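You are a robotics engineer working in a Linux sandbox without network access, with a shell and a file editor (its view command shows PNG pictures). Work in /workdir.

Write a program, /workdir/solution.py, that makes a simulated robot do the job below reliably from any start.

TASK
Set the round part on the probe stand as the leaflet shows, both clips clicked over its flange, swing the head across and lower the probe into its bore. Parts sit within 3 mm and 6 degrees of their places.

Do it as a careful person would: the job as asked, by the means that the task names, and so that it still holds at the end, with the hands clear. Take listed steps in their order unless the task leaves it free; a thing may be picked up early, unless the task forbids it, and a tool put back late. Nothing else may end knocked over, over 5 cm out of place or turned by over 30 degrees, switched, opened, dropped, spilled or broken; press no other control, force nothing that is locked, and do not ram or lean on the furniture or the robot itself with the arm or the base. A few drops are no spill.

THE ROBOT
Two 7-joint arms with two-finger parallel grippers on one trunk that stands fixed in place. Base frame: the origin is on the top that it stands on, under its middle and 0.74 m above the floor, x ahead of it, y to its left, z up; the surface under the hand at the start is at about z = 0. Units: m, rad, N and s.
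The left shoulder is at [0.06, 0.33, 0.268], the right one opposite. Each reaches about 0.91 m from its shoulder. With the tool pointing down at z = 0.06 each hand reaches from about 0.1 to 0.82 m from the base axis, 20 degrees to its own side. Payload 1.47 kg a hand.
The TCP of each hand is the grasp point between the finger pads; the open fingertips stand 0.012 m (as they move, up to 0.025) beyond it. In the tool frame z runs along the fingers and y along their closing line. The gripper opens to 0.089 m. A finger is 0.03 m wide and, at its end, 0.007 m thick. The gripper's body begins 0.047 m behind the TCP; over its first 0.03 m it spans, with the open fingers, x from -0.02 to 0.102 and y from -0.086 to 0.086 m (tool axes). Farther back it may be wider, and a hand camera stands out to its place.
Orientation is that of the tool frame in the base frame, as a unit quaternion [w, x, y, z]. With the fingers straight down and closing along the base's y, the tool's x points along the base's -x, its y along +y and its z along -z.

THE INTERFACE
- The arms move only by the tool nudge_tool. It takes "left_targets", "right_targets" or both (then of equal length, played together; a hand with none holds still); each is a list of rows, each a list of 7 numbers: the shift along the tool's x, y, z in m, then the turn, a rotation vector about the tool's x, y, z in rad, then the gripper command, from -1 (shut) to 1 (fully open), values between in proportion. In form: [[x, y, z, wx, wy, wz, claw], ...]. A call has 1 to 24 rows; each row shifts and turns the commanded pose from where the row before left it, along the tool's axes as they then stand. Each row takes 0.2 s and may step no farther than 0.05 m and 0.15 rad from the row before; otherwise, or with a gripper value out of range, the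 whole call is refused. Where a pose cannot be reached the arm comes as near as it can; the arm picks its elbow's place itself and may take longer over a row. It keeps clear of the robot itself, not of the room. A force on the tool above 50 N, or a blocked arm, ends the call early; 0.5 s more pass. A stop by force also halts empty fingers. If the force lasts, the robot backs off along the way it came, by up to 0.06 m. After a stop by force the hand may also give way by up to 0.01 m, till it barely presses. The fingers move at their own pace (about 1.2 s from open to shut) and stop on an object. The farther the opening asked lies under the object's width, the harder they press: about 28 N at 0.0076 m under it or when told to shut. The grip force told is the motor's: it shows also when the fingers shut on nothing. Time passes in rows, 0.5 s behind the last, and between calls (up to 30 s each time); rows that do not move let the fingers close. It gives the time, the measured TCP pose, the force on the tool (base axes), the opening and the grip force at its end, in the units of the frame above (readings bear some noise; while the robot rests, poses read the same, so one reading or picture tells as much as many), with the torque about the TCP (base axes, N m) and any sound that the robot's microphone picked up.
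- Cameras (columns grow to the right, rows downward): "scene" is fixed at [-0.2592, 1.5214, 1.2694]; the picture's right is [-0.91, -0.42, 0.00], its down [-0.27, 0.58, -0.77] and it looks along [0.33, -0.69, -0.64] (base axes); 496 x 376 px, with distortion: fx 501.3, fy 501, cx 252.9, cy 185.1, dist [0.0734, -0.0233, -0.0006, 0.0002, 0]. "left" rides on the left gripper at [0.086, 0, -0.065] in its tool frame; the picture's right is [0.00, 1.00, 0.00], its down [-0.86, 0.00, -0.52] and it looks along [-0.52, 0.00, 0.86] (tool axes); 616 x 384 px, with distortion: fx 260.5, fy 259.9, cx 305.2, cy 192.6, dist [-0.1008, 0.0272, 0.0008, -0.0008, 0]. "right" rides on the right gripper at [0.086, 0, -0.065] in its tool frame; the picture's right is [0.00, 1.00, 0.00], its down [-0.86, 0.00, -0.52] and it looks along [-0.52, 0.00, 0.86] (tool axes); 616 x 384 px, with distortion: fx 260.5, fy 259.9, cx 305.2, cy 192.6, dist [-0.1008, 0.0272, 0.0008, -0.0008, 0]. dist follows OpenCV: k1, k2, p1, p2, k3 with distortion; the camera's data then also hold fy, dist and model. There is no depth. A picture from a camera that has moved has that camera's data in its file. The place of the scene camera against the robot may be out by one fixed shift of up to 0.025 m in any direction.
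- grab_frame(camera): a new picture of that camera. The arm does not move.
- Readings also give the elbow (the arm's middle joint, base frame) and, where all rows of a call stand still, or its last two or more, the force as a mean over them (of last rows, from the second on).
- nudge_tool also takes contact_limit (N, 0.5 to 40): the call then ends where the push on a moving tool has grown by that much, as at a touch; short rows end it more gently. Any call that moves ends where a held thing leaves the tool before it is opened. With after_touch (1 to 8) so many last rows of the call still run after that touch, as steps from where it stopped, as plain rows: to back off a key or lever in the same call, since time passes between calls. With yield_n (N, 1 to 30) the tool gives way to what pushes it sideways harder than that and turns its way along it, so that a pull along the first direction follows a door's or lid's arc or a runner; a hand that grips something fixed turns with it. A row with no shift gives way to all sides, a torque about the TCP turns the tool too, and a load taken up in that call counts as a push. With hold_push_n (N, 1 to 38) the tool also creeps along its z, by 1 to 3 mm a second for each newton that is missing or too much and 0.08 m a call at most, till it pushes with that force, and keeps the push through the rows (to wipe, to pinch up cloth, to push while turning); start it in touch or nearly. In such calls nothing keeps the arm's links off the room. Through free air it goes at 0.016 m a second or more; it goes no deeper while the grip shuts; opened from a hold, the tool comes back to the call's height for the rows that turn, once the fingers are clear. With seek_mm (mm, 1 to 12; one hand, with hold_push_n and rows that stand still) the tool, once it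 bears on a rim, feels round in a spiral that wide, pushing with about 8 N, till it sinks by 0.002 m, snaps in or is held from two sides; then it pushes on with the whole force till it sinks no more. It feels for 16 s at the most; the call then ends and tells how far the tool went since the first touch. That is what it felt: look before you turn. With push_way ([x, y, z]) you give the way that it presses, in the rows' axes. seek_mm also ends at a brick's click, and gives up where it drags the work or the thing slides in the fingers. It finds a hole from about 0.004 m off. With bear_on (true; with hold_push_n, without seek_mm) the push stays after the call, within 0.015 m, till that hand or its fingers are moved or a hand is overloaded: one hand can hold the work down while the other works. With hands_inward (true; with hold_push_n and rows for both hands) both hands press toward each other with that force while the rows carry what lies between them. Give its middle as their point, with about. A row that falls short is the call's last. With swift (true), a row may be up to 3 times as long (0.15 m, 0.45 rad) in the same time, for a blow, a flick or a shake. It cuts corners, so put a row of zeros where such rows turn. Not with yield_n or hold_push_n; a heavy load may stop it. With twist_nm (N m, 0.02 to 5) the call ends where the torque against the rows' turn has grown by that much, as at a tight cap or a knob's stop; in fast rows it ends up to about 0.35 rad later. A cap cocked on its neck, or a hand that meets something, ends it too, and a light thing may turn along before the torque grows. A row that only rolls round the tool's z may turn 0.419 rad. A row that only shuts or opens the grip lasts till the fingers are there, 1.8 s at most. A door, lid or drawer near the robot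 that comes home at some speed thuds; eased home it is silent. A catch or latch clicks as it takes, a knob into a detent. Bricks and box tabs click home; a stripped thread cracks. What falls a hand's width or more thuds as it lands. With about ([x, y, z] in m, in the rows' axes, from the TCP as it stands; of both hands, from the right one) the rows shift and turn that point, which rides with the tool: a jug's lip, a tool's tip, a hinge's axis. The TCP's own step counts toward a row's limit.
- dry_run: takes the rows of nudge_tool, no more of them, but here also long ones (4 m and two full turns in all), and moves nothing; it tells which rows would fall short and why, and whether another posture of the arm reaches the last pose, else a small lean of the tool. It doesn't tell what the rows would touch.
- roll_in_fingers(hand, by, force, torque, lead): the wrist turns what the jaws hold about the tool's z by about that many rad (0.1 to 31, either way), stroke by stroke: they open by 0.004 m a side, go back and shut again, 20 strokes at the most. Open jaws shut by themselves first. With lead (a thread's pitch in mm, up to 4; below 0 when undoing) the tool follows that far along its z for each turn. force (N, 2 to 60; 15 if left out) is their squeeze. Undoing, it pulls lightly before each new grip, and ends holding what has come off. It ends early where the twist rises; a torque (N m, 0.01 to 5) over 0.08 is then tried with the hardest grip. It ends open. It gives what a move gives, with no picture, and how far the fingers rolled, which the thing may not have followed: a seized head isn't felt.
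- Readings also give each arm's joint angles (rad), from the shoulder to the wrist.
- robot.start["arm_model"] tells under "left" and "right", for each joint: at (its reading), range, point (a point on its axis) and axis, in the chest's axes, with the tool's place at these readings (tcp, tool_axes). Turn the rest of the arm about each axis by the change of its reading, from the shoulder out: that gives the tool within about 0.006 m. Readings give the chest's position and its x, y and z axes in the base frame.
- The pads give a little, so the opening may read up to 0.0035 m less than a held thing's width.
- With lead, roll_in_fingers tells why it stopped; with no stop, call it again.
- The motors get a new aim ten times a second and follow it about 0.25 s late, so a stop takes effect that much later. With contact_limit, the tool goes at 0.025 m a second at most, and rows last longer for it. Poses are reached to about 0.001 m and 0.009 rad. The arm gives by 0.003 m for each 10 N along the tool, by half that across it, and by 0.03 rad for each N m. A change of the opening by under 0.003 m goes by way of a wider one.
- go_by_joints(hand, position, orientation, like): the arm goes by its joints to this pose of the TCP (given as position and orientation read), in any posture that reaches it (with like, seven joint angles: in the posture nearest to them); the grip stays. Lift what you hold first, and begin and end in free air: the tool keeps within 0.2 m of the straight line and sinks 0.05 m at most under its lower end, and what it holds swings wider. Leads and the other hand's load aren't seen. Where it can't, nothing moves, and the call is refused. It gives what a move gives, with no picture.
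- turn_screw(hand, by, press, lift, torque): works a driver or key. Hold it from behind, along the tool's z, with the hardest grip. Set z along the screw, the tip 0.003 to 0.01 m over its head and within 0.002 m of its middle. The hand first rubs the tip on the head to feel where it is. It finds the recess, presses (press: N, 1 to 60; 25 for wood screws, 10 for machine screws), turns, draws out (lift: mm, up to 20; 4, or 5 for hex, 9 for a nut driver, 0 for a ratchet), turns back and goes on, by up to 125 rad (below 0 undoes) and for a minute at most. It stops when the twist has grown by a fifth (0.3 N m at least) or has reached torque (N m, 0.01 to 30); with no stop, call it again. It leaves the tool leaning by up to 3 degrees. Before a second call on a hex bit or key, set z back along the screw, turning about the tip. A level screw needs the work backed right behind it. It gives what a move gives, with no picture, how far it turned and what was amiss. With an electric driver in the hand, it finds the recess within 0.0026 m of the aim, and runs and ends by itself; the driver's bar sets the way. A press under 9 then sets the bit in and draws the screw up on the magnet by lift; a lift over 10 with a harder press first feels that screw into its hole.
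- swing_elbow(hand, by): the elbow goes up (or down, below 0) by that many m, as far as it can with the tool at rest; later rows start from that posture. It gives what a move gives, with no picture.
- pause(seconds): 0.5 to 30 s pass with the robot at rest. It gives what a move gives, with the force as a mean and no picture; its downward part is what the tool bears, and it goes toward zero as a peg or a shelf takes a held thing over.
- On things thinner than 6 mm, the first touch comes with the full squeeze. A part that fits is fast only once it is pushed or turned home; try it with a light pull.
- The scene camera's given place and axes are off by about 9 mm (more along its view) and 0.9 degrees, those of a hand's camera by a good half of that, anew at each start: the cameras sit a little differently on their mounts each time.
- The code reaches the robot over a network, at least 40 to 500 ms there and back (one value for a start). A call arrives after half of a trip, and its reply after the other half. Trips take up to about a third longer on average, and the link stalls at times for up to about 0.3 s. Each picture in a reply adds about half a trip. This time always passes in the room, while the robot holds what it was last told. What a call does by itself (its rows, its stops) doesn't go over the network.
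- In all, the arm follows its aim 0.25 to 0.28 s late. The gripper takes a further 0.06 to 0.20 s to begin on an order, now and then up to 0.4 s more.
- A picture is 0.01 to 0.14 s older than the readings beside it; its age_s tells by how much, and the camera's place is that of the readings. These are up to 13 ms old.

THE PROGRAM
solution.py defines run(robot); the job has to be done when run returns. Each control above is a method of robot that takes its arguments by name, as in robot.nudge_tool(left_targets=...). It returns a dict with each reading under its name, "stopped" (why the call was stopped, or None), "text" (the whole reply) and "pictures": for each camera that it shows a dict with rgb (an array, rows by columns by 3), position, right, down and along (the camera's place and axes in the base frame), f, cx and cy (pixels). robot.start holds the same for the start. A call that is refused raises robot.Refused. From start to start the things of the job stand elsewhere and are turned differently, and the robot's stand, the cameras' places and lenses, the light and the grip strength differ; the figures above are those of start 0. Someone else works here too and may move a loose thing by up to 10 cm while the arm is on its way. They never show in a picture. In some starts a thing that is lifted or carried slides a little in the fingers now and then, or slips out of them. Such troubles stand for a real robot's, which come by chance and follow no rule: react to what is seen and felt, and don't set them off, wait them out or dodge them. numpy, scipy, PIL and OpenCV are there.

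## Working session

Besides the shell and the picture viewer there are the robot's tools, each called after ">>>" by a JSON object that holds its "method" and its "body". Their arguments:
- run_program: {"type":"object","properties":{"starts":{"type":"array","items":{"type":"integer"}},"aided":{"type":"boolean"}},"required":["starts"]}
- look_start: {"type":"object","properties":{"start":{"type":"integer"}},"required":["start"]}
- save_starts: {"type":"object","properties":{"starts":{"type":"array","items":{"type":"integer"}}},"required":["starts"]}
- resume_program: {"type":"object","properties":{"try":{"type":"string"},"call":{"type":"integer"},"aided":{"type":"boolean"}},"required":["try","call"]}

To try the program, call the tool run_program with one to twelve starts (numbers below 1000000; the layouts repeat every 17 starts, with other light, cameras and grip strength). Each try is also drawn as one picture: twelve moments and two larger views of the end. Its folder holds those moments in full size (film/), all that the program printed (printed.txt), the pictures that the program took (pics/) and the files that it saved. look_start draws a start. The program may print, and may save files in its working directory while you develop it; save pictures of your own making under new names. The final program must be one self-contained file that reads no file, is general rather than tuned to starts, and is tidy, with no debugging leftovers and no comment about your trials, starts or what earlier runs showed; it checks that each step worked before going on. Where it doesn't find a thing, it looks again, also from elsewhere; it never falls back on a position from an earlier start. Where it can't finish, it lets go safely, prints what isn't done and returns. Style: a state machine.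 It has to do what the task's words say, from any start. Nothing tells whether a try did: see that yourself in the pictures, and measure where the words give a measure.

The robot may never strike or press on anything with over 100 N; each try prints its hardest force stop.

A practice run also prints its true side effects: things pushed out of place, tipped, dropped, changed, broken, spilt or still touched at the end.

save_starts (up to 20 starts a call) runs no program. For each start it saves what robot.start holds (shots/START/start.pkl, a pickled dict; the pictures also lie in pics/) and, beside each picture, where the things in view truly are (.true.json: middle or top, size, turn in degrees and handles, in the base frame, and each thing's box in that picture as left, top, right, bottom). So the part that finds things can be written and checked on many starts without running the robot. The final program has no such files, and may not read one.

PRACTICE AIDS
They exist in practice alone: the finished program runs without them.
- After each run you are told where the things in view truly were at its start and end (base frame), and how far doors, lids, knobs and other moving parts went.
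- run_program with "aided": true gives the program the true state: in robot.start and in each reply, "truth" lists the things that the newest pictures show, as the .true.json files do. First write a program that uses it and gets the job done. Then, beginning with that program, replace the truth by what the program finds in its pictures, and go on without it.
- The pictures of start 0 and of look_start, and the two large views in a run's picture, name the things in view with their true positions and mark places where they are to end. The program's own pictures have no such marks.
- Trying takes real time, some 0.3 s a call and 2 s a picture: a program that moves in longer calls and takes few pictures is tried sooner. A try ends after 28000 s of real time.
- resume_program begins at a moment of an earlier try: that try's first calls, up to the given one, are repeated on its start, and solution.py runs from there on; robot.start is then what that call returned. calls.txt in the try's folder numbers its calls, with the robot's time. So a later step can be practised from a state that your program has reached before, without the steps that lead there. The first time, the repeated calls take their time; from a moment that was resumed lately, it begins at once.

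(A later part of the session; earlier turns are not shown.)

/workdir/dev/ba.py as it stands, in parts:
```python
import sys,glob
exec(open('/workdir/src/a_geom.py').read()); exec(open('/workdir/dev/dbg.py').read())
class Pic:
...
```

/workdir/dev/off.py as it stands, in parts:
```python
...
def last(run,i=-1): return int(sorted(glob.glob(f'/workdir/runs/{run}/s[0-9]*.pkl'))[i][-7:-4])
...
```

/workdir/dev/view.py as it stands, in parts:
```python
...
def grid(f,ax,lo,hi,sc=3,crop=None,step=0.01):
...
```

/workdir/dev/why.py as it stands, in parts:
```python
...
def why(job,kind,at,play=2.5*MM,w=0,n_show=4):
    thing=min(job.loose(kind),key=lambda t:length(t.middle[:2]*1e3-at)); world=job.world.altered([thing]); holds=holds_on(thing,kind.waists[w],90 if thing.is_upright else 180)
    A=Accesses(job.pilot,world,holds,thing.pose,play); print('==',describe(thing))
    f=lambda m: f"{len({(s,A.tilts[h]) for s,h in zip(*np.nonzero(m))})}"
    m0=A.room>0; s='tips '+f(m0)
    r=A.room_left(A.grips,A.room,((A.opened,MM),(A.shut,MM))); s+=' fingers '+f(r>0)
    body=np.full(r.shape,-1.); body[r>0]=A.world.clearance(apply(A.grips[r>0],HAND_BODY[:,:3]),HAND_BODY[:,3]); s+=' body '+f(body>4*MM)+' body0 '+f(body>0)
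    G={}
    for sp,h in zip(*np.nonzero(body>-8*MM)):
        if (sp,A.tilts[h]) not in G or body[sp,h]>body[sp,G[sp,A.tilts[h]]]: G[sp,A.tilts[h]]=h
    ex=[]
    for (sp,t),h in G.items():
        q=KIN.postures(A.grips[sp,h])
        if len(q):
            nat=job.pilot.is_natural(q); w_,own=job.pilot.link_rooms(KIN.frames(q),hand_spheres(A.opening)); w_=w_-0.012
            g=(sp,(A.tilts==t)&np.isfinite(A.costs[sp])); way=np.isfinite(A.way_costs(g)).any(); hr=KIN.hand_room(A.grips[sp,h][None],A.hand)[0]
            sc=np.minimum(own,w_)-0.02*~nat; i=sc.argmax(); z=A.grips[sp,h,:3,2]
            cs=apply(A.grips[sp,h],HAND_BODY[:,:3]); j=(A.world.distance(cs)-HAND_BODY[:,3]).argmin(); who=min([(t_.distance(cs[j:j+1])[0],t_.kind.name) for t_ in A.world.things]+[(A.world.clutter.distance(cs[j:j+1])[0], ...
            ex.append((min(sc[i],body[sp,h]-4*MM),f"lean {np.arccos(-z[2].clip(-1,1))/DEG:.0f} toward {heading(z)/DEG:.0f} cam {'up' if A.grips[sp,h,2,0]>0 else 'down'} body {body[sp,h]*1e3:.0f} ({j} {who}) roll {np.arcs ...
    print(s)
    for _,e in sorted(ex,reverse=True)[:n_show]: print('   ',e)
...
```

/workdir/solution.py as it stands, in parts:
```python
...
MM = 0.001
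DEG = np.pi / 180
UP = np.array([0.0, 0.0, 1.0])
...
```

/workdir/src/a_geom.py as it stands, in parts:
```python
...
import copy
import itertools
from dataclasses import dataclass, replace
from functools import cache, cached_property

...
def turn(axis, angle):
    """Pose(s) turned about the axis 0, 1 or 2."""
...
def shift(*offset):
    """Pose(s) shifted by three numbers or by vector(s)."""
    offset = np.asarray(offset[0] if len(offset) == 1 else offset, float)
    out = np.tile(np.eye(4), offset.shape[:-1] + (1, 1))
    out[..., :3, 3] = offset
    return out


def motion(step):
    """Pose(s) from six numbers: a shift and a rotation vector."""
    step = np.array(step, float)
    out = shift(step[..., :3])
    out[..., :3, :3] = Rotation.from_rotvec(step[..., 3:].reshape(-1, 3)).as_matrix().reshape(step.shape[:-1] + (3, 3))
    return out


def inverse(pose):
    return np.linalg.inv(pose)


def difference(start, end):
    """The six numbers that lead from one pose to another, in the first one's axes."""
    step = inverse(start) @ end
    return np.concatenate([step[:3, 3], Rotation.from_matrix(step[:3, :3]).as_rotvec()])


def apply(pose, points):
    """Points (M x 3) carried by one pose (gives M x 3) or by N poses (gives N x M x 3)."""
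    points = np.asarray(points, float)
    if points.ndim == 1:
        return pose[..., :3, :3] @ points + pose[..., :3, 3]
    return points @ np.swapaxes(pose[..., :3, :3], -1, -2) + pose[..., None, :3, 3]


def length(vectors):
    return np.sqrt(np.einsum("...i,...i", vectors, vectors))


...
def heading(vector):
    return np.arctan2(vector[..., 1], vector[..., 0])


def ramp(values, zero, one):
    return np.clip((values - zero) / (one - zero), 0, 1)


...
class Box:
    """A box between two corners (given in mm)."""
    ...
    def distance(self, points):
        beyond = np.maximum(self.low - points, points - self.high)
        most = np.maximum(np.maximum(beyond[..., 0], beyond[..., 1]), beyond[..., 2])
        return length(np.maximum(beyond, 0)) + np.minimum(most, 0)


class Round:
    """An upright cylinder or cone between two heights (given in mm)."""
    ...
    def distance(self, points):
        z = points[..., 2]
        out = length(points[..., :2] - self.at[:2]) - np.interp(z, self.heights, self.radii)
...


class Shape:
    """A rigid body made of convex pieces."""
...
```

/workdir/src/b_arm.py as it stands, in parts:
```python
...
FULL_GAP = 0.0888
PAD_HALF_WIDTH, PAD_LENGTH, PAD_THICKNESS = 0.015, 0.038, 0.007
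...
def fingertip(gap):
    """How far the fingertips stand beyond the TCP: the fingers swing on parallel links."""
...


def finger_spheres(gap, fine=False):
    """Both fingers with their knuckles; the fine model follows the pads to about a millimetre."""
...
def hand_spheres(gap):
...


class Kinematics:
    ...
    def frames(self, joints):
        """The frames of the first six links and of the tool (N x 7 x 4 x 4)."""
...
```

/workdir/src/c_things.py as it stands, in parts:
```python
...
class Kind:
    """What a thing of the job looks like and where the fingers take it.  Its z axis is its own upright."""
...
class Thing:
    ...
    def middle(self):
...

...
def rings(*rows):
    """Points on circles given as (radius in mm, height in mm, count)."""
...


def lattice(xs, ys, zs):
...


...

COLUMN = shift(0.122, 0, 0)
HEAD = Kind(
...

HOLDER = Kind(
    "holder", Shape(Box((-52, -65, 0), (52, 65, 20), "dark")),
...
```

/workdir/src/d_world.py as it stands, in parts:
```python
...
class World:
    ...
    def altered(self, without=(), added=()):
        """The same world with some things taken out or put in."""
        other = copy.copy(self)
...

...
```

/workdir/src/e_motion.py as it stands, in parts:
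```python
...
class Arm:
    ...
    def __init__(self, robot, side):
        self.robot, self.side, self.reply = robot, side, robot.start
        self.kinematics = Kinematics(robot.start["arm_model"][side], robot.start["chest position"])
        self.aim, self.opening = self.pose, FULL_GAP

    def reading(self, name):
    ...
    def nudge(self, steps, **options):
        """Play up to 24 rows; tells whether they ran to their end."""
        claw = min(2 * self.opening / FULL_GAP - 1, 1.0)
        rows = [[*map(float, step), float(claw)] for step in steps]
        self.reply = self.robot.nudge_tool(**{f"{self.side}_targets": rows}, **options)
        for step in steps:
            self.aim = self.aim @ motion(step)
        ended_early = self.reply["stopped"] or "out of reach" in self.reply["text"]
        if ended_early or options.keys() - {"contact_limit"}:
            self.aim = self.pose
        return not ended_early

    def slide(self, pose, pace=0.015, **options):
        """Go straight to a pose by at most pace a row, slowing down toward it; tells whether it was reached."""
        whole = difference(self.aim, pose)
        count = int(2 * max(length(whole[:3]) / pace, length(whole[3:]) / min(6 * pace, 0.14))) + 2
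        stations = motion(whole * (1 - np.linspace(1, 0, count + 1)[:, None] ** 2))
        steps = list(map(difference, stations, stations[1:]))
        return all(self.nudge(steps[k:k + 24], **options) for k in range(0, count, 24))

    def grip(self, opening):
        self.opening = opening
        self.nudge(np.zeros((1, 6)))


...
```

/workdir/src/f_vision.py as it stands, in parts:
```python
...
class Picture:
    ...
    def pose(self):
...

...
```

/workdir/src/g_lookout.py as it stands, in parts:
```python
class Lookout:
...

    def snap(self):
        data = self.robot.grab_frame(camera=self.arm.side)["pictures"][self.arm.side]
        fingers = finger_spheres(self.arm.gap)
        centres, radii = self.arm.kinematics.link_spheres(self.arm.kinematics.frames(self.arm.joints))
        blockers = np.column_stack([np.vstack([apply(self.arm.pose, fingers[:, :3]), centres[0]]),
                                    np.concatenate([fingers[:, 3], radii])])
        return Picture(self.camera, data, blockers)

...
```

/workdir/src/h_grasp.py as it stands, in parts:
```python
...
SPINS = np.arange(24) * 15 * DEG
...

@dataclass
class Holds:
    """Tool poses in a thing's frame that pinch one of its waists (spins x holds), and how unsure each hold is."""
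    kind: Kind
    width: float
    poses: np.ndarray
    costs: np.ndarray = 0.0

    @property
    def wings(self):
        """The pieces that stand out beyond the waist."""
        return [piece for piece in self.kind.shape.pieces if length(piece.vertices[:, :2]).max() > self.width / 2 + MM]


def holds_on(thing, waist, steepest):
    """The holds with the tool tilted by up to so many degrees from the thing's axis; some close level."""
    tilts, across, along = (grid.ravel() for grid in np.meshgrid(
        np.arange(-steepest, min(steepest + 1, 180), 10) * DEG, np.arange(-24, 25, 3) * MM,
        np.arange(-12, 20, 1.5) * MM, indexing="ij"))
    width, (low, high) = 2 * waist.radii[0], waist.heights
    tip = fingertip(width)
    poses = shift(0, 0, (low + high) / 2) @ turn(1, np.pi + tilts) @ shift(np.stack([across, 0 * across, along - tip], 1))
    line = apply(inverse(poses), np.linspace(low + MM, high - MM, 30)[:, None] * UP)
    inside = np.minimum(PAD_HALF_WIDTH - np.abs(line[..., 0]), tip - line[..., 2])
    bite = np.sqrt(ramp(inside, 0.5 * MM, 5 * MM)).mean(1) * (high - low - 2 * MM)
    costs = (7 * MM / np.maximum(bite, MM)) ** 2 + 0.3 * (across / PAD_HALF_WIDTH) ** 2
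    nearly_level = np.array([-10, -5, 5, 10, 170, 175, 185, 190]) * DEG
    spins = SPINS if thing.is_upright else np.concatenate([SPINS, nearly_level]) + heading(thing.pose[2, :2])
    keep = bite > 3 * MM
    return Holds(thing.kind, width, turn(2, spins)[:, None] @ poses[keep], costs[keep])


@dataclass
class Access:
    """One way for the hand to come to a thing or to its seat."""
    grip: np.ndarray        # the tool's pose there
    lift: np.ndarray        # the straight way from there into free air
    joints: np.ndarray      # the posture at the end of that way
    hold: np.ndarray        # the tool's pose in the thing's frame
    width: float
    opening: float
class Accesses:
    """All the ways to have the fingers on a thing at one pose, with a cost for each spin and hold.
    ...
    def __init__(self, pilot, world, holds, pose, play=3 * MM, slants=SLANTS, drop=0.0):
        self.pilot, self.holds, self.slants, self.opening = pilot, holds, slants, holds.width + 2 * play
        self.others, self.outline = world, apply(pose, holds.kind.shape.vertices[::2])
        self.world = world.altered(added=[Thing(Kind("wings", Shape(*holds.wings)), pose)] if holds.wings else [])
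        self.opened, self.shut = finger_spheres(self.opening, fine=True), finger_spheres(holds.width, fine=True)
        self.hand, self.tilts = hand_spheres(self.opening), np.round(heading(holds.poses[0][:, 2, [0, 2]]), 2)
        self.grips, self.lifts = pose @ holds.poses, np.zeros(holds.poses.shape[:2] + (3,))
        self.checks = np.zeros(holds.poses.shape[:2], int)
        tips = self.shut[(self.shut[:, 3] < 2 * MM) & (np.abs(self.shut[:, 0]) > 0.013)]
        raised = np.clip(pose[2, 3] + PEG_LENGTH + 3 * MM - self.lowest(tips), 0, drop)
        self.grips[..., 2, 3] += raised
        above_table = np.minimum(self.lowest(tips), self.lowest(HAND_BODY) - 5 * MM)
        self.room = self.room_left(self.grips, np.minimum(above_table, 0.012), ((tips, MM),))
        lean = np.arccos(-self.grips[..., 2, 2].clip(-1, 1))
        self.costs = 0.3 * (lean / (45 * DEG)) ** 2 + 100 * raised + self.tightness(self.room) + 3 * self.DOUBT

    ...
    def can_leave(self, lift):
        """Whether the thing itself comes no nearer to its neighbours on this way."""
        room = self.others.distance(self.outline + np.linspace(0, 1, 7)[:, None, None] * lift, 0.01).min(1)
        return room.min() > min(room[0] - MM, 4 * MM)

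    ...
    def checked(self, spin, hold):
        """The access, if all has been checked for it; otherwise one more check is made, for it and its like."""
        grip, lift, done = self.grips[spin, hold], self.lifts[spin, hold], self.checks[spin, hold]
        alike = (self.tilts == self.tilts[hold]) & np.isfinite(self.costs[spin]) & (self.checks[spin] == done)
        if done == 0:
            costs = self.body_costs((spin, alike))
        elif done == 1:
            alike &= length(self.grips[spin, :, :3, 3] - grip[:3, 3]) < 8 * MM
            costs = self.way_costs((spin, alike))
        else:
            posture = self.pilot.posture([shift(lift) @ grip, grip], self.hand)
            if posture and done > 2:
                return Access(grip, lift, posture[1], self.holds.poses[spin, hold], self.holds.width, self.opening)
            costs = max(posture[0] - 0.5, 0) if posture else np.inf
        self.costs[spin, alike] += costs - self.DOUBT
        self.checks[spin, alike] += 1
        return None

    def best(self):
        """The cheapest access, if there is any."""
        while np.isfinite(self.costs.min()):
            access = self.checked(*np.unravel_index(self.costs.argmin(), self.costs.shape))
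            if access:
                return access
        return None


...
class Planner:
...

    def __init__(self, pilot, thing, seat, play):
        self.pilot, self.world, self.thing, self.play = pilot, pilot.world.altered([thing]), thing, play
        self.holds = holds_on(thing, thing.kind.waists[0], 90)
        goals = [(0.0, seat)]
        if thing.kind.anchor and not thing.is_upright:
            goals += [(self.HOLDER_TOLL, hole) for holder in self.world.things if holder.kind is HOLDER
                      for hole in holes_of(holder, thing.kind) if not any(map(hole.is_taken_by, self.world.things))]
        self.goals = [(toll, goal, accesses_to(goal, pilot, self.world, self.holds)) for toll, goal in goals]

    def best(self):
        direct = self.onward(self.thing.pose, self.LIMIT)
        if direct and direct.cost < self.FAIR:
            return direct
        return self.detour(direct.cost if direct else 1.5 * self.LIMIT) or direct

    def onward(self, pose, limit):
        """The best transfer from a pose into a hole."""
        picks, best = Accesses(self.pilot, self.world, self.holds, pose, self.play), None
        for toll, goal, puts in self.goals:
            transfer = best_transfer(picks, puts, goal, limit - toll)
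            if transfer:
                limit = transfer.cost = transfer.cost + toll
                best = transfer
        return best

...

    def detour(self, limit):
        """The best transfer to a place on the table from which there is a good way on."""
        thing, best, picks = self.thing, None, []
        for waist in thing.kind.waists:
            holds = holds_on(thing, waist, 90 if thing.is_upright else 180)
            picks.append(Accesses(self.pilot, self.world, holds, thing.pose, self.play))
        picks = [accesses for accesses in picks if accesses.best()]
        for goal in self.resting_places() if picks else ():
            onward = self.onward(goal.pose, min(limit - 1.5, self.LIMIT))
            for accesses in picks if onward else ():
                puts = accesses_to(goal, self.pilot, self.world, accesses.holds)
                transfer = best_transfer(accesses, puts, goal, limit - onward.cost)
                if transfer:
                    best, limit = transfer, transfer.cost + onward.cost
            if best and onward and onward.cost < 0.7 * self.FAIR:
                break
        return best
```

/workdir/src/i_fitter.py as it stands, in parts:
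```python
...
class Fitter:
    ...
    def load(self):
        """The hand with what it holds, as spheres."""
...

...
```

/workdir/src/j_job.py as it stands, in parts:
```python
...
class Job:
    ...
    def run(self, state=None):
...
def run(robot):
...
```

View /workdir/pics/a.png

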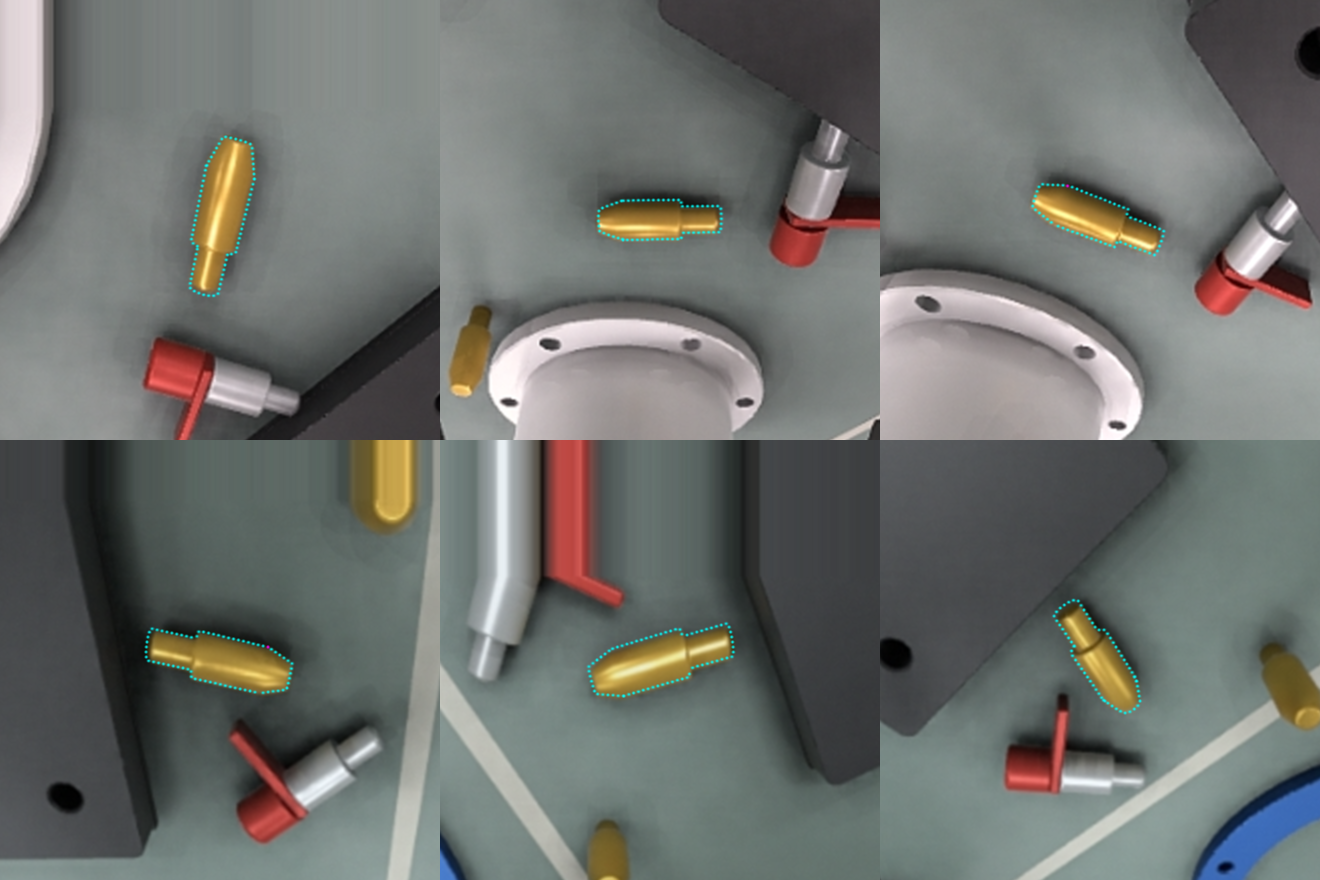

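```bash
cd /workdir; python - <<'E'
p='src/h_grasp.py'; s=open(p).read()
i=s.index('@dataclass\nclass Holds:'); j=s.index('@dataclass\nclass Access:')
s=s[:i]+'''@dataclass
class Holds:
    """Tool poses in a thing's frame that pinch it (spins x holds), with each hold's tilt and how unsure it is."""
    kind: Kind
    width: float
    poses: np.ndarray
    tilts: np.ndarray
    costs: np.ndarray

    @property
    def wings(self):
        """The pieces that stand out beyond what is pinched."""
        return [piece for piece in self.kind.shape.pieces if length(piece.vertices[:, :2]).max() > self.width / 2 + MM]


def pinches(kind, waist, frames, steepest):
    """The holds on a waist in each of some frames, with the tool tilted by up to so many degrees from its axis."""
    tilts, across, along = (grid.ravel() for grid in np.meshgrid(
        np.arange(-steepest, min(steepest + 1, 180), 10) * DEG, np.arange(-24, 25, 3) * MM,
        np.arange(-12, 20, 1.5) * MM, indexing="ij"))
    width, (low, high) = 2 * waist.radii[0], waist.heights
    tip = fingertip(width)
    poses = shift(0, 0, (low + high) / 2) @ turn(1, np.pi + tilts) @ shift(np.stack([across, 0 * across, along - tip], 1))
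    line = apply(inverse(poses), np.linspace(low + MM, high - MM, 30)[:, None] * UP)
    inside = np.minimum(PAD_HALF_WIDTH - np.abs(line[..., 0]), tip - line[..., 2])
    bite = np.sqrt(ramp(inside, 0.5 * MM, 5 * MM)).mean(1) * (high - low - 2 * MM)
    costs, keep = (7 * MM / np.maximum(bite, MM)) ** 2 + 0.3 * (across / PAD_HALF_WIDTH) ** 2, bite > 3 * MM
    return Holds(kind, width, frames[:, None] @ poses[keep], tilts[keep], costs[keep])


def holds_round(thing, waist, steepest):
    """The holds all round a waist; on a lying thing most of them close about level."""
    nearly_level = np.array([-10, -5, 5, 10, 170, 175, 185, 190]) * DEG
    spins = SPINS if thing.is_upright else np.concatenate([SPINS, nearly_level]) + heading(thing.pose[2, :2])
    return pinches(thing.kind, waist, turn(2, spins), steepest)


def all_holds(thing):
    """The holds that will do to carry a thing as it stands or lies, be it by its two ends."""
    if thing.is_upright:
        return [holds_round(thing, thing.kind.waists[0], 90)]
    half = thing.kind.shape.middle[2]
    ends = shift(0, 0, half) @ turn(0, np.array([-1, 1]) * np.pi / 2)
    return [*(holds_round(thing, waist, 180) for waist in thing.kind.waists),
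            pinches(thing.kind, Round((-4, 4), half / MM), ends, 180)]


'''+s[j:]
s=s.replace('''        self.hand, self.tilts = hand_spheres(self.opening), np.round(heading(holds.poses[0][:, 2, [0, 2]]), 2)
''','''        self.hand = hand_spheres(self.opening)
''')
s=s.replace("alike = (self.tilts == self.tilts[hold])","alike = (self.holds.tilts == self.holds.tilts[hold])")
s=s.replace('''        """Whether the thing itself comes no nearer to its neighbours on this way."""
        room = self.others.distance(self.outline + np.linspace(0, 1, 7)[:, None, None] * lift, 0.01).min(1)
        return room.min() > min(room[0] - MM, 4 * MM)''','''        """Whether the thing itself comes no nearer to its neighbours on this way; out of a hole it leads straight up."""
        room = self.others.distance(self.outline + np.linspace(0, 1, 7)[:, None, None] * lift, 0.01).min(1)
        return room.min() > min(room[0] - MM, 4 * MM) and (room[0] > -4 * MM or lift[2] > 0.99 * length(lift))''')
s=s.replace("self.holds = holds_on(thing, thing.kind.waists[0], 90)","self.holds = holds_round(thing, thing.kind.waists[0], 90)")
s=s.replace('''        thing, best, picks = self.thing, None, []
        for waist in thing.kind.waists:
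            holds = holds_on(thing, waist, 90 if thing.is_upright else 180)
            picks.append(Accesses(self.pilot, self.world, holds, thing.pose, self.play))
        picks = [accesses for accesses in picks if accesses.best()]
''','''        picks = [self.picks(holds, self.thing.pose) for holds in all_holds(self.thing)]
        picks, best = [accesses for accesses in picks if accesses.best()], None
''')
s=s.replace("picks, best = Accesses(self.pilot, self.world, self.holds, pose, self.play), None","picks, best = self.picks(self.holds, pose), None")
s=s.replace('''    def best(self):
        direct =''','''    def picks(self, holds, pose):
        """The accesses for picking the thing up; a whim makes a new attempt differ from the last."""
        picks = Accesses(self.pilot, self.world, holds, pose, self.play)
        picks.costs += self.whim * self.pilot.random.uniform(-1, 1, (len(holds.poses), 1))
        return picks

    def best(self):
        direct =''')
s=s.replace('''    def __init__(self, pilot, thing, seat, play):
        self.pilot, self.world, self.thing, self.play = pilot, pilot.world.altered([thing]), thing, play
''','''    def __init__(self, pilot, thing, seat, play, whim=0.0):
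        self.pilot, self.world, self.thing, self.play, self.whim = pilot, pilot.world.altered([thing]), thing, play, whim
''')
s=s.replace('''        return self.detour(direct.cost if direct else 1.5 * self.LIMIT) or direct''','''        return self.detour(direct.cost) or direct if direct else self.detour()''')
s=s.replace("def detour(self, limit):","def detour(self, limit=1.5 * LIMIT):")
open(p,'w').write(s)
E
sed -i 's/holds_on(thing/holds_round(thing/; s/A\.tilts/A.holds.tilts/g' dev/why.py
export OMP_NUM_THREADS=1; (python dev/plan1.py 0 11 12 3 > /tmp/a 2>&1 &  python dev/plan1.py 13 4 7 > /tmp/b 2>&1 &) ; cat dev/phys1.py | head -30; ./lg 020_start4 | tail -32 | cut -c1-220
```

```text
START=4
def run(robot):
    d=Dev(robot,'/workdir/dev/w4.pkl')
    pins=d.of(PIN)
    for t,seat,off in zip([d.of(GLASS)[0],*pins,d.of(PART)[0]],d.seats,[(0,0),(0,0),(1.2,0),(0,2.5),(0,0)]):
        c,a,b=d.plan(t,seat); d.pick(t,a); b=d.carry(t,seat,b,off)
        d.down(seat.depth+6*MM,4)
        if d.arm.pose[2,3]>b.grip[2,3]+2*MM:
            d.arm.nudge(np.zeros((4,6)),hold_push_n=8,seek_mm=5,push_way=(d.arm.pose[:3,:3].T@-UP).tolist())
        d.down(3*MM,10,0.001)
        d.release(t,seat,b)
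    d.save('w4b')
293 PIC v004
294 t530.5 nudge4 [ 1. -1.3 0.8] c-1.00 -> [264.3 518.3 263.5] F [-3.5, 4.2, 0.2] gap 29.3 28.2
295 t531.9 nudge4 [-0. -0. 5.] c-1.00 {lim12} -> [264.3 518.4 261.2] F [-4.7, 2.9, 4.0] gap 29.3 28.2
296 t533.4 nudge4 [-0. -0. 5.] c-1.00 {lim12} -> [264.1 518.7 255.4] F [-3.9, 4.1, 3.9] gap 29.3 27.9
297 t534.8 nudge4 [-0. -0. 5.] c-1.00 {lim12} -> [264. 518.2 251.2] F [-1.7, 5.4, 4.4] gap 29.3 28.1
298 t536.3 nudge4 [-0. -0. 5.] c-1.00 {lim12} -> [264. 518.3 246.1] F [-1.8, 4.6, 3.8] gap 29.3 27.6
299 t537.7 nudge4 [-0. -0. 5.] c-1.00 {lim12} -> [264. 518.2 240.2] F [-5.6, 3.6, 4.0] gap 29.3 28.2
300 t539.2 nudge4 [-0. -0. 5.] c-1.00 {lim12} -> [264. 518.4 235.4] F [-5.8, 3.8, 4.4] gap 29.3 27.8
301 t540.6 nudge4 [-0. -0. 5.] c-1.00 {lim12} -> [264.3 518.2 230.8] F [-4.3, 4.1, 3.6] gap 29.3 27.7
302 t542.1 nudge4 [-0. -0. 5.] c-1.00 {lim12} -> [264.2 518.2 225.6] F [-5.6, 4.3, 3.9] gap 29.3 27.7
303 t543.5 nudge4 [-0. -0. 5.] c-1.00 {lim12} -> [264.3 518.4 221.3] F [-3.5, 4.6, 4.6] gap 29.3 27.9
304 t545.0 nudge4 [-0. -0. 5.] c-1.00 {lim12} -> [264. 518.2 215.2] F [-5.4, 3.8, 3.4] gap 29.3 27.8
305 t546.4 nudge4 [-0. -0. 5.] c-1.00 {lim12} -> [264.1 518.2 213.6] F [-8.4, 1.9, 11.2] gap 29.3 27.6
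306 t548.1 nudge4 [-0. -0. 5.] c-1.00 {lim12} -> [264.1 518.3 213.8] F [-1.5, 2.0, -0.7] gap 29.3 27.7 stopped in row 4 touch
307 PIC v005
308 t550.4 nudge1 [0. 0. 0.] c0.24 -> [265. 516.6 212.7] F [0.2, 0.7, -0.8] gap 55.4 0.1
309 t553.2 nudge11 [ 0.1 0.2 -70. ] c0.24 -> [264.6 516.8 281.8] F [0.3, -0.9, -0.4] gap 55.4 0.1
310 t554.9 nudge1 [0. 0. 0.] c1.00 -> [264.5 516.6 281.9] F [-0.5, 0.5, 0.5] gap 88.8 0.0
311 t556.2 go -> [282.5 485.3 294.9] F [-0.3, -0.4, -0.1] gap 88.8 0.1 [-0.4 -0.6 0.1 2.4 -0.3 1.5 2.8]
312 t557.6 go -> [290.8 416.8 145.1] F [0.7, -0.5, 0.5] gap 88.8 0.1 [ 0. -0.3 0.3 2.8 -0.7 1.3 2.5]
313 PIC v006
314 t560.0 go -> [313.3 482.9 392.5] F [-0.1, 0.0, 0.7] gap 88.8 0.0 [-0.3 -0.8 0.1 2.4 -0.4 1.4 1.8]
315 t561.9 go -> [262.9 522.1 202.2] F [0.0, 0.8, -0.9] gap 88.8 0.1 [-0.7 -0.6 -0.1 2.6 0.1 1.2 1. ]
316 PIC v007
317 t564.3 go -> [243.2 513.1 266.2] F [0.1, 1.0, 0.2] gap 88.8 0.1 [-1. -0.6 -0. 2.5 0.3 1.5 0. ]
318 t568.0 go -> [164. 543.9 145.5] F [0.0, -0.7, 0.6] gap 88.8 0.0 [-1.7 -0.4 -0.2 2.8 0.7 1.3 -2.5]
319 PIC v008
320 t570.2 go -> [283.5 493.2 332.7] F [0.8, -0.7, 0.8] gap 88.8 0.0 [-0.9 -0.7 0.2 2.4 0.1 1.5 -1.8]
321 t571.4 go -> [309.5 491.3 315.7] F [0.1, 0.7, 0.4] gap 88.8 0.2 [-0.7 -0.6 0.1 2.4 -0.1 1.4 -1.6]
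322 PIC v009
323 t573.9 go -> [294.4 646.2 258.8] F [-0.2, 0.1, 0.1] gap 88.8 0.0 [-1.4 0.4 0.3 1.6 0.3 2. -2.6]
324 PIC v010
```

```bash
cd /workdir; W=230 ./lg 018_start4 | grep -n -i "snap\|pop\|seek\|height\|load\|heard" | head -60; ls runs/020_start4 runs/019_start4
```

```text
68:# load [0.96 0.97] 0.65 [ 1.7 -0.3 -1. -0.5 -1.5 -0. ] 2.1
71:# load [0.98 0.98] 0.81 [-0.1 0.3 -0.2 0. 0.4 0. ] 0.4
74:# height 3.7 rise 0.0
75:54 t102.0 nudge8 [0. 0. 0.] c-1.00 {'hold_push_n': 8, , 'seek_mm': 5} -> [263.4 517.6 64.8] F [0.4, -1.1, -0.6] gap 51.8 27.1 went: [-0.0012, -0.0001, -0.0021] SANK
76:# height -0.9
113:# load [0.99 0.99] 0.19 [ 1.8 -2.1 -0.8 -1.9 -3. -0.1] 2.7
116:# load [0.99 1. ] 0.74 [ 0.7 -0. 0.2 -0.7 -1.4 0. ] 0.6
119:# height 11.2 rise 0.0
120:86 t153.6 nudge8 [0. 0. 0.] c-1.00 {'hold_push_n': 8, , 'seek_mm': 5} -> [303.3 517. 72.2] F [0.4, 0.2, 1.3] gap 12.0 27.8 went: [0.001, -0.0017, -0.0115] SANK
121:# height -0.3
160:# load [0.95 0.87] 0.79 [ 0.3 -0.9 -1.4 -2.2 -0.7 0. ] 1.7
163:# height 11.3 rise 0.0
164:118 t206.6 nudge8 [0. 0. 0.] c-1.00 {'hold_push_n': 8, , 'seek_mm': 5} -> [231.6 549.7 69.5] F [0.1, 0.6, 0.7] gap 11.9 27.9 went: [-0.001, -0.0005, -0.0108] SANK
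165:# height 0.0
202:# load [0.96 0.94] 0.4 [ 1.6 3.5 -2. 2.3 -1.3 0. ] 4.2
205:# load [0.99 0.99] 0.96 [ 0.2 0.7 -0.7 0.2 -0. 0. ] 1.0
208:# height 10.5 rise -0.0
209:150 t262.9 nudge8 [0. 0. 0.] c-1.00 {'hold_push_n': 8, , 'seek_mm': 5} -> [233.5 487.4 70.2] F [0.7, 0.4, 1.0] gap 11.9 27.9 went: [-0.0032, -0.0026, -0.0124] SANK
210:# height -2.1
248:# load [0.76 0.76] 0.62 [-0.7 -0.9 -0.7 -0.8 2.1 0.1] 1.5
251:# height 0.5 rise 0.0
296:# load [0.16 0.2 ] 0.01 [-0. -0.8 -0.7 0.3 -0. 0.1] 1.2
299:# height 10.0 rise 0.0
300:214 t393.1 nudge8 [0. 0. 0.] c-1.00 {'hold_push_n': 8, , 'seek_mm': 5} -> [321.9 348.4 60.4] F [0.7, 6.9, 8.0] gap 15.9 27.9 went: [0.0055, -0.0021, -0.0035]
301:# height -4.3
328:# load [0.21 0.22] 0.15 [ 0.2 -0. 0.3 -0. 0.1 0. ] 0.3
331:# height 9.4 rise -0.0
332:237 t444.3 nudge8 [0. 0. 0.] c-1.00 {'hold_push_n': 8, , 'seek_mm': 5} -> [263.8 568.1 89.1] F [-0.2, 1.3, 0.0] gap 16.1 28.2 went: [-0.0007, 0.0008, -0.0097] heard: snap SANK
333:# height -0.7
336:# height -0.7
338:# height -0.7
340:# height -0.7
342:# height -0.7
344:# height -5.8
345:244 t457.4 nudge1 [0. 0. 0.] c-0.50 -> [263.9 569.3 83.8] F [0.2, 0.0, 0.4] gap 22.2 0.0 heard: pop
runs/019_start4:
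calls.txt
film
film.png
log.txt
pics
printed.txt
solution.py
v000.pkl

runs/020_start4:
calls.txt
film
film.png
log.txt
pics
printed.txt
solution.py
v000.pkl
v001.pkl
v002.pkl
v003.pkl
v004.pkl
v005.pkl
v006.pkl
v007.pkl
v008.pkl
v009.pkl
v010.pkl
```

```bash
cd /workdir; grep -n "PIC\|# load" runs/018_start4/log.txt | grep -B1 load | grep PIC | tr '\n' ' '; python - <<'E'
import pickle,cv2,numpy as np,re
L=open('runs/018_start4/log.txt').read().split('\n'); ks=[int(L[i-1][-3:]) for i,l in enumerate(L) if l.startswith('# load')]
def im(run,k):
    d=pickle.load(open(f'runs/{run}/v{k:03d}.pkl','rb')); i=d['pic']['rgb']; i=cv2.imdecode(i,1) if i.ndim<3 else i[:,:,::-1].copy(); cv2.putText(i,f'{run[:3]} {k}',(5,20),0,0.7,(0,0,255),2); return i
A=[im('018_start4',ks[i])[:, 108:508] for i in (0,2,-3,-2,-1)]+[im('020_start4',k)[:,108:508] for k in (6,7,10)]
cv2.imwrite('pics/a.png',np.vstack([np.hstack(A[:4]),np.hstack(A[4:])]))
E
```

```text
67:49 PIC v014 70:51 PIC v015 112:81 PIC v023 115:83 PIC v024 159:115 PIC v032 201:145 PIC v040 204:147 PIC v041 247:178 PIC v049 295:211 PIC v057 327:234 PIC v062 
```

View /workdir/pics/a.png

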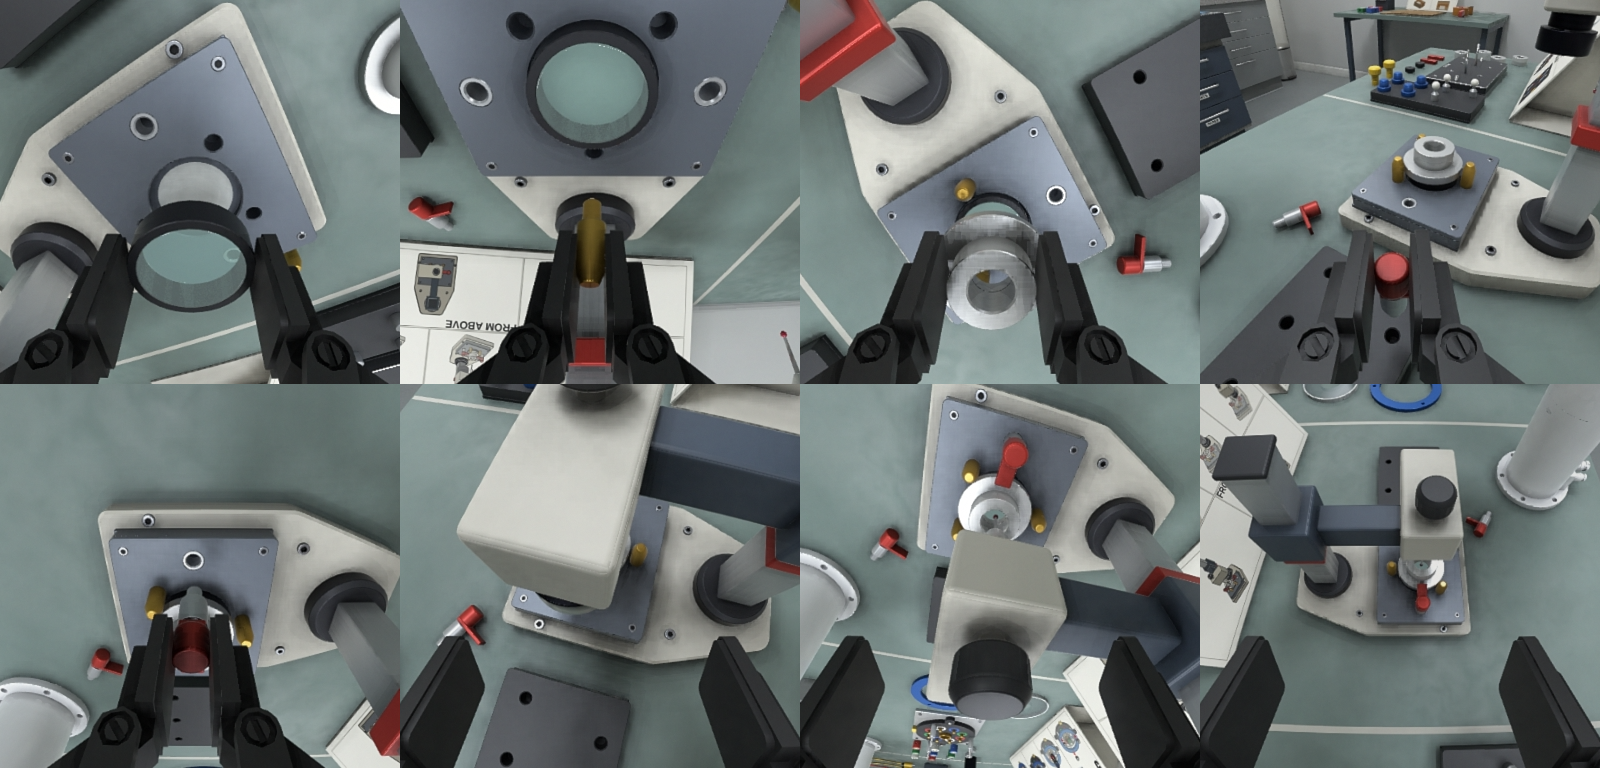

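```bash
cd /workdir; cat /tmp/a /tmp/b; python - <<'E'
p='src/c_things.py'; s=open(p).read()
i=s.index('COLUMN = shift'); j=s.index('HOLDER = Kind(')
s=s[:i]+'''COLUMN, KNOB = shift(0.122, 0, 0), Round((226, 256), 15, at=(0, 122))
PARKED, ASIDE, ACROSS, STROKE = 0.0, 40 * DEG, 90 * DEG, 0.050
HEAD = Kind(
    "head",
    Shape(Box((-27, -27, 176), (27, 27, 228)), Box((-13, 25, 186), (13, 100, 218)),
          Box((-68, 96, 175), (22, 148, 226), "pale"), Round((137, 176), 25, at=(-42, 122)),
          Round((135, 176), 9, at=(0, 122)), Round((112, 135), 3, at=(0, 122)), KNOB),
    samples={"pale": lattice([-63, -45, -28], [101, 122, 143], [226]),
             "dark": rings((10, 250, 8)) + KNOB.at, "slate": lattice([-8, 8], [40, 60, 80], [218])})

'''+s[j:]
open(p,'w').write(s)

p='src/e_motion.py'; s=open(p).read()
i=s.index('    def slide(self'); j=s.index('    def grip(self')
s=s[:i]+'''    def follow(self, poses, **options):
        """Go through some poses, one a row; tells whether the last was reached."""
        steps = list(map(difference, [self.aim, *poses], poses))
        return all(self.nudge(steps[k:k + 24], **options) for k in range(0, len(steps), 24))

    def slide(self, pose, pace=0.015, **options):
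        """Go straight to a pose by at most pace a row, slowing down toward it; tells whether it was reached."""
        whole = difference(self.aim, pose)
        count = int(2 * max(length(whole[:3]) / pace, length(whole[3:]) / min(6 * pace, 0.14))) + 2
        return self.follow(self.aim @ motion(whole * (1 - np.linspace(1, 0, count + 1)[1:, None] ** 2)), **options)

    def press(self, force, **options):
        """Push straight down until the force is there."""
        self.nudge(np.zeros((8, 6)), hold_push_n=force, push_way=(-self.aim[2, :3]).tolist(), **options)

'''+s[j:]
s=s.replace('''        self.aim, self.opening = self.pose, FULL_GAP
''','''        self.aim, self.opening, self.sounds = self.pose, FULL_GAP, []
''')
s=s.replace('''        for step in steps:
            self.aim = self.aim @ motion(step)
''','''        self.sounds += re.findall(r"\\b(snap|pop|click)\\b", "".join(re.findall("heard:.*", self.reply["text"])))
        for step in steps:
            self.aim = self.aim @ motion(step)
''')
open(p,'w').write(s)
p='src/a_geom.py'; s=open(p).read()
s=s.replace("import itertools\n","import itertools\nimport re\n").replace("import cache, cached_property","import cached_property")
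open(p,'w').write(s)
p='src/g_lookout.py'; s=open(p).read()
s=s.replace('''    def snap(self):
        data = self.robot.grab_frame(camera=self.arm.side)["pictures"][self.arm.side]
        fingers = finger_spheres(self.arm.gap)
''','''    def snap(self):
        data = self.robot.grab_frame(camera=self.arm.side)["pictures"][self.arm.side]
        fingers = finger_spheres(self.arm.gap) if self.arm.opening else finger_spheres(self.arm.gap + 6 * MM, fine=True)
''')
open(p,'w').write(s)
E
grep -h "heard" runs/0[12]*/calls.txt runs/0[12]*/log.txt | grep -o "heard.\{0,60\}" | sort | uniq -c | sort -rn | head; python - <<'E'
import pickle,glob
for f in sorted(glob.glob('/workdir/runs/020_start4/v00[3-5].pkl')): print(repr(pickle.load(open(f,'rb'))['state']['text'])[:900])
E
```

```text
0 glas p2s T[ 36. 636.]3.0 40/40 r2,4 p0s S4.0 0/0 r2,2 2s | cent p1s S3.7 60/60F r2,4(188n) 2s | cent p0s S1.1 0/0 r4,3 1s | cent p6s T[401. 197.]7.7 25/25 r1,2 p5s T[121. -99.]1.6 0/0 r1,2 p4s S7.1 60/30 r3,3 15s | roun p1s S1.8 0/0 r2,2 1s | clip p3s S3.8 56/30 r3,3 3s | clip p10s T[410. 204.]3.5 13F/13 r4,2 p4s S4.5 10/90 r2,4(157n) 15s
      7 heard: pop
      3 heard: snap stopped in row 5 touch
      1 heard: snap stopped in row 8 (left hand): it sank and bears again
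      1 heard: snap stopped in row 6 touch
      1 heard: snap
      1 heard: click
"t: 503.9\nleft_position: [0.3863, 0.6389, 0.2627]\nleft_orientation: [-0.001, 0.5, 0.866, 0.0]\nleft_contact_force: [-0.2, -0.6, 0.7]\nleft_mean force: [0.04, 0.46, 0.27]\nleft_torque: [0.0, -0.05, -0.03]\nleft_finger_gap: 0.0293\nleft_gripper_force: 27.5\nleft_joint angles: [-0.401, -0.094, -0.342, 2.039, -0.037, 1.192, 1.367]\nleft_elbow: [0.074, 0.3556, 0.5638]\nright_position: [0.2501, -0.6203, 0.3996]\nright_orientation: [0.0, -0.683, 0.73, -0.001]\nright_contact_force: [0.3, 0.1, -0.1]\nright_mean force: [0.08, 0.03, -0.19]\nright_torque: [-0.01, -0.02, 0.02]\nright_finger_gap: 0.0887\nright_gripper_force: 0.0\nright_joint angles: [-0.815, -0.415, -0.131, 1.95, -0.051, 1.604, 0.702]\nright_elbow: [0.0065, -0.2843, 0.5584]\nleft joints allow a turn about the tool's z of: [4.363, -1.571]\nchest position: [-0.0001, -0.0001, 0.268]\nchest axes: [[1.0, 0.0, 0.0], [0.0, 1.0, 0.0], [0.0,
"t: 528.8\nleft_position: [0.2644, 0.5188, 0.2635]\nleft_orientation: [0.005, -0.277, 0.961, 0.009]\nleft_contact_force: [-2.1, 2.8, -0.4]\nleft_torque: [0.28, 0.04, 0.45]\nleft_finger_gap: 0.0293\nleft_gripper_force: 28.1\nleft_joint angles: [-0.773, -0.716, 0.028, 2.55, 0.007, 1.29, 2.95]\nleft_elbow: [-0.0478, 0.222, 0.5261]\nright_position: [0.2501, -0.6203, 0.3996]\nright_orientation: [0.0, -0.683, 0.73, -0.001]\nright_contact_force: [-0.6, -0.4, 0.0]\nright_torque: [-0.01, -0.05, -0.01]\nright_finger_gap: 0.0887\nright_gripper_force: 0.0\nright_joint angles: [-0.815, -0.415, -0.131, 1.95, -0.051, 1.604, 0.702]\nright_elbow: [0.0065, -0.2843, 0.5584]\nleft joints allow a turn about the tool's z of: [6.283, -1.571]\nchest position: [-0.0001, -0.0001, 0.268]\nchest axes: [[1.0, 0.0, 0.0], [0.0, 1.0, 0.0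], [0.0, 0.0, 1.0]]\nstopped in row 3 (left hand): the force on the tool changed by
"t: 548.1\nleft_position: [0.2641, 0.5183, 0.2138]\nleft_orientation: [-0.001, -0.258, 0.966, 0.001]\nleft_contact_force: [-1.5, 2.0, -0.7]\nleft_torque: [0.08, 0.16, 0.32]\nleft_finger_gap: 0.0293\nleft_gripper_force: 27.7\nleft_joint angles: [-0.77, -0.677, 0.024, 2.667, 0.012, 1.152, 2.908]\nleft_elbow: [-0.0406, 0.2295, 0.5282]\nright_position: [0.2501, -0.6203, 0.3996]\nright_orientation: [0.0, -0.683, 0.73, -0.001]\nright_contact_force: [0.0, -0.3, -0.2]\nright_torque: [-0.01, -0.02, 0.02]\nright_finger_gap: 0.0887\nright_gripper_force: 0.0\nright_joint angles: [-0.815, -0.415, -0.131, 1.95, -0.051, 1.604, 0.702]\nright_elbow: [0.0065, -0.2843, 0.5584]\nleft joints allow a turn about the tool's z of: [6.283, -1.396]\nchest position: [-0.0001, -0.0001, 0.268]\nchest axes: [[1.0, 0.0, 0.0], [0.0, 1.0, 0.0], [0.0, 0.0, 1.0]]\nstopped in row 4 (left hand): the force on the tool changed
```

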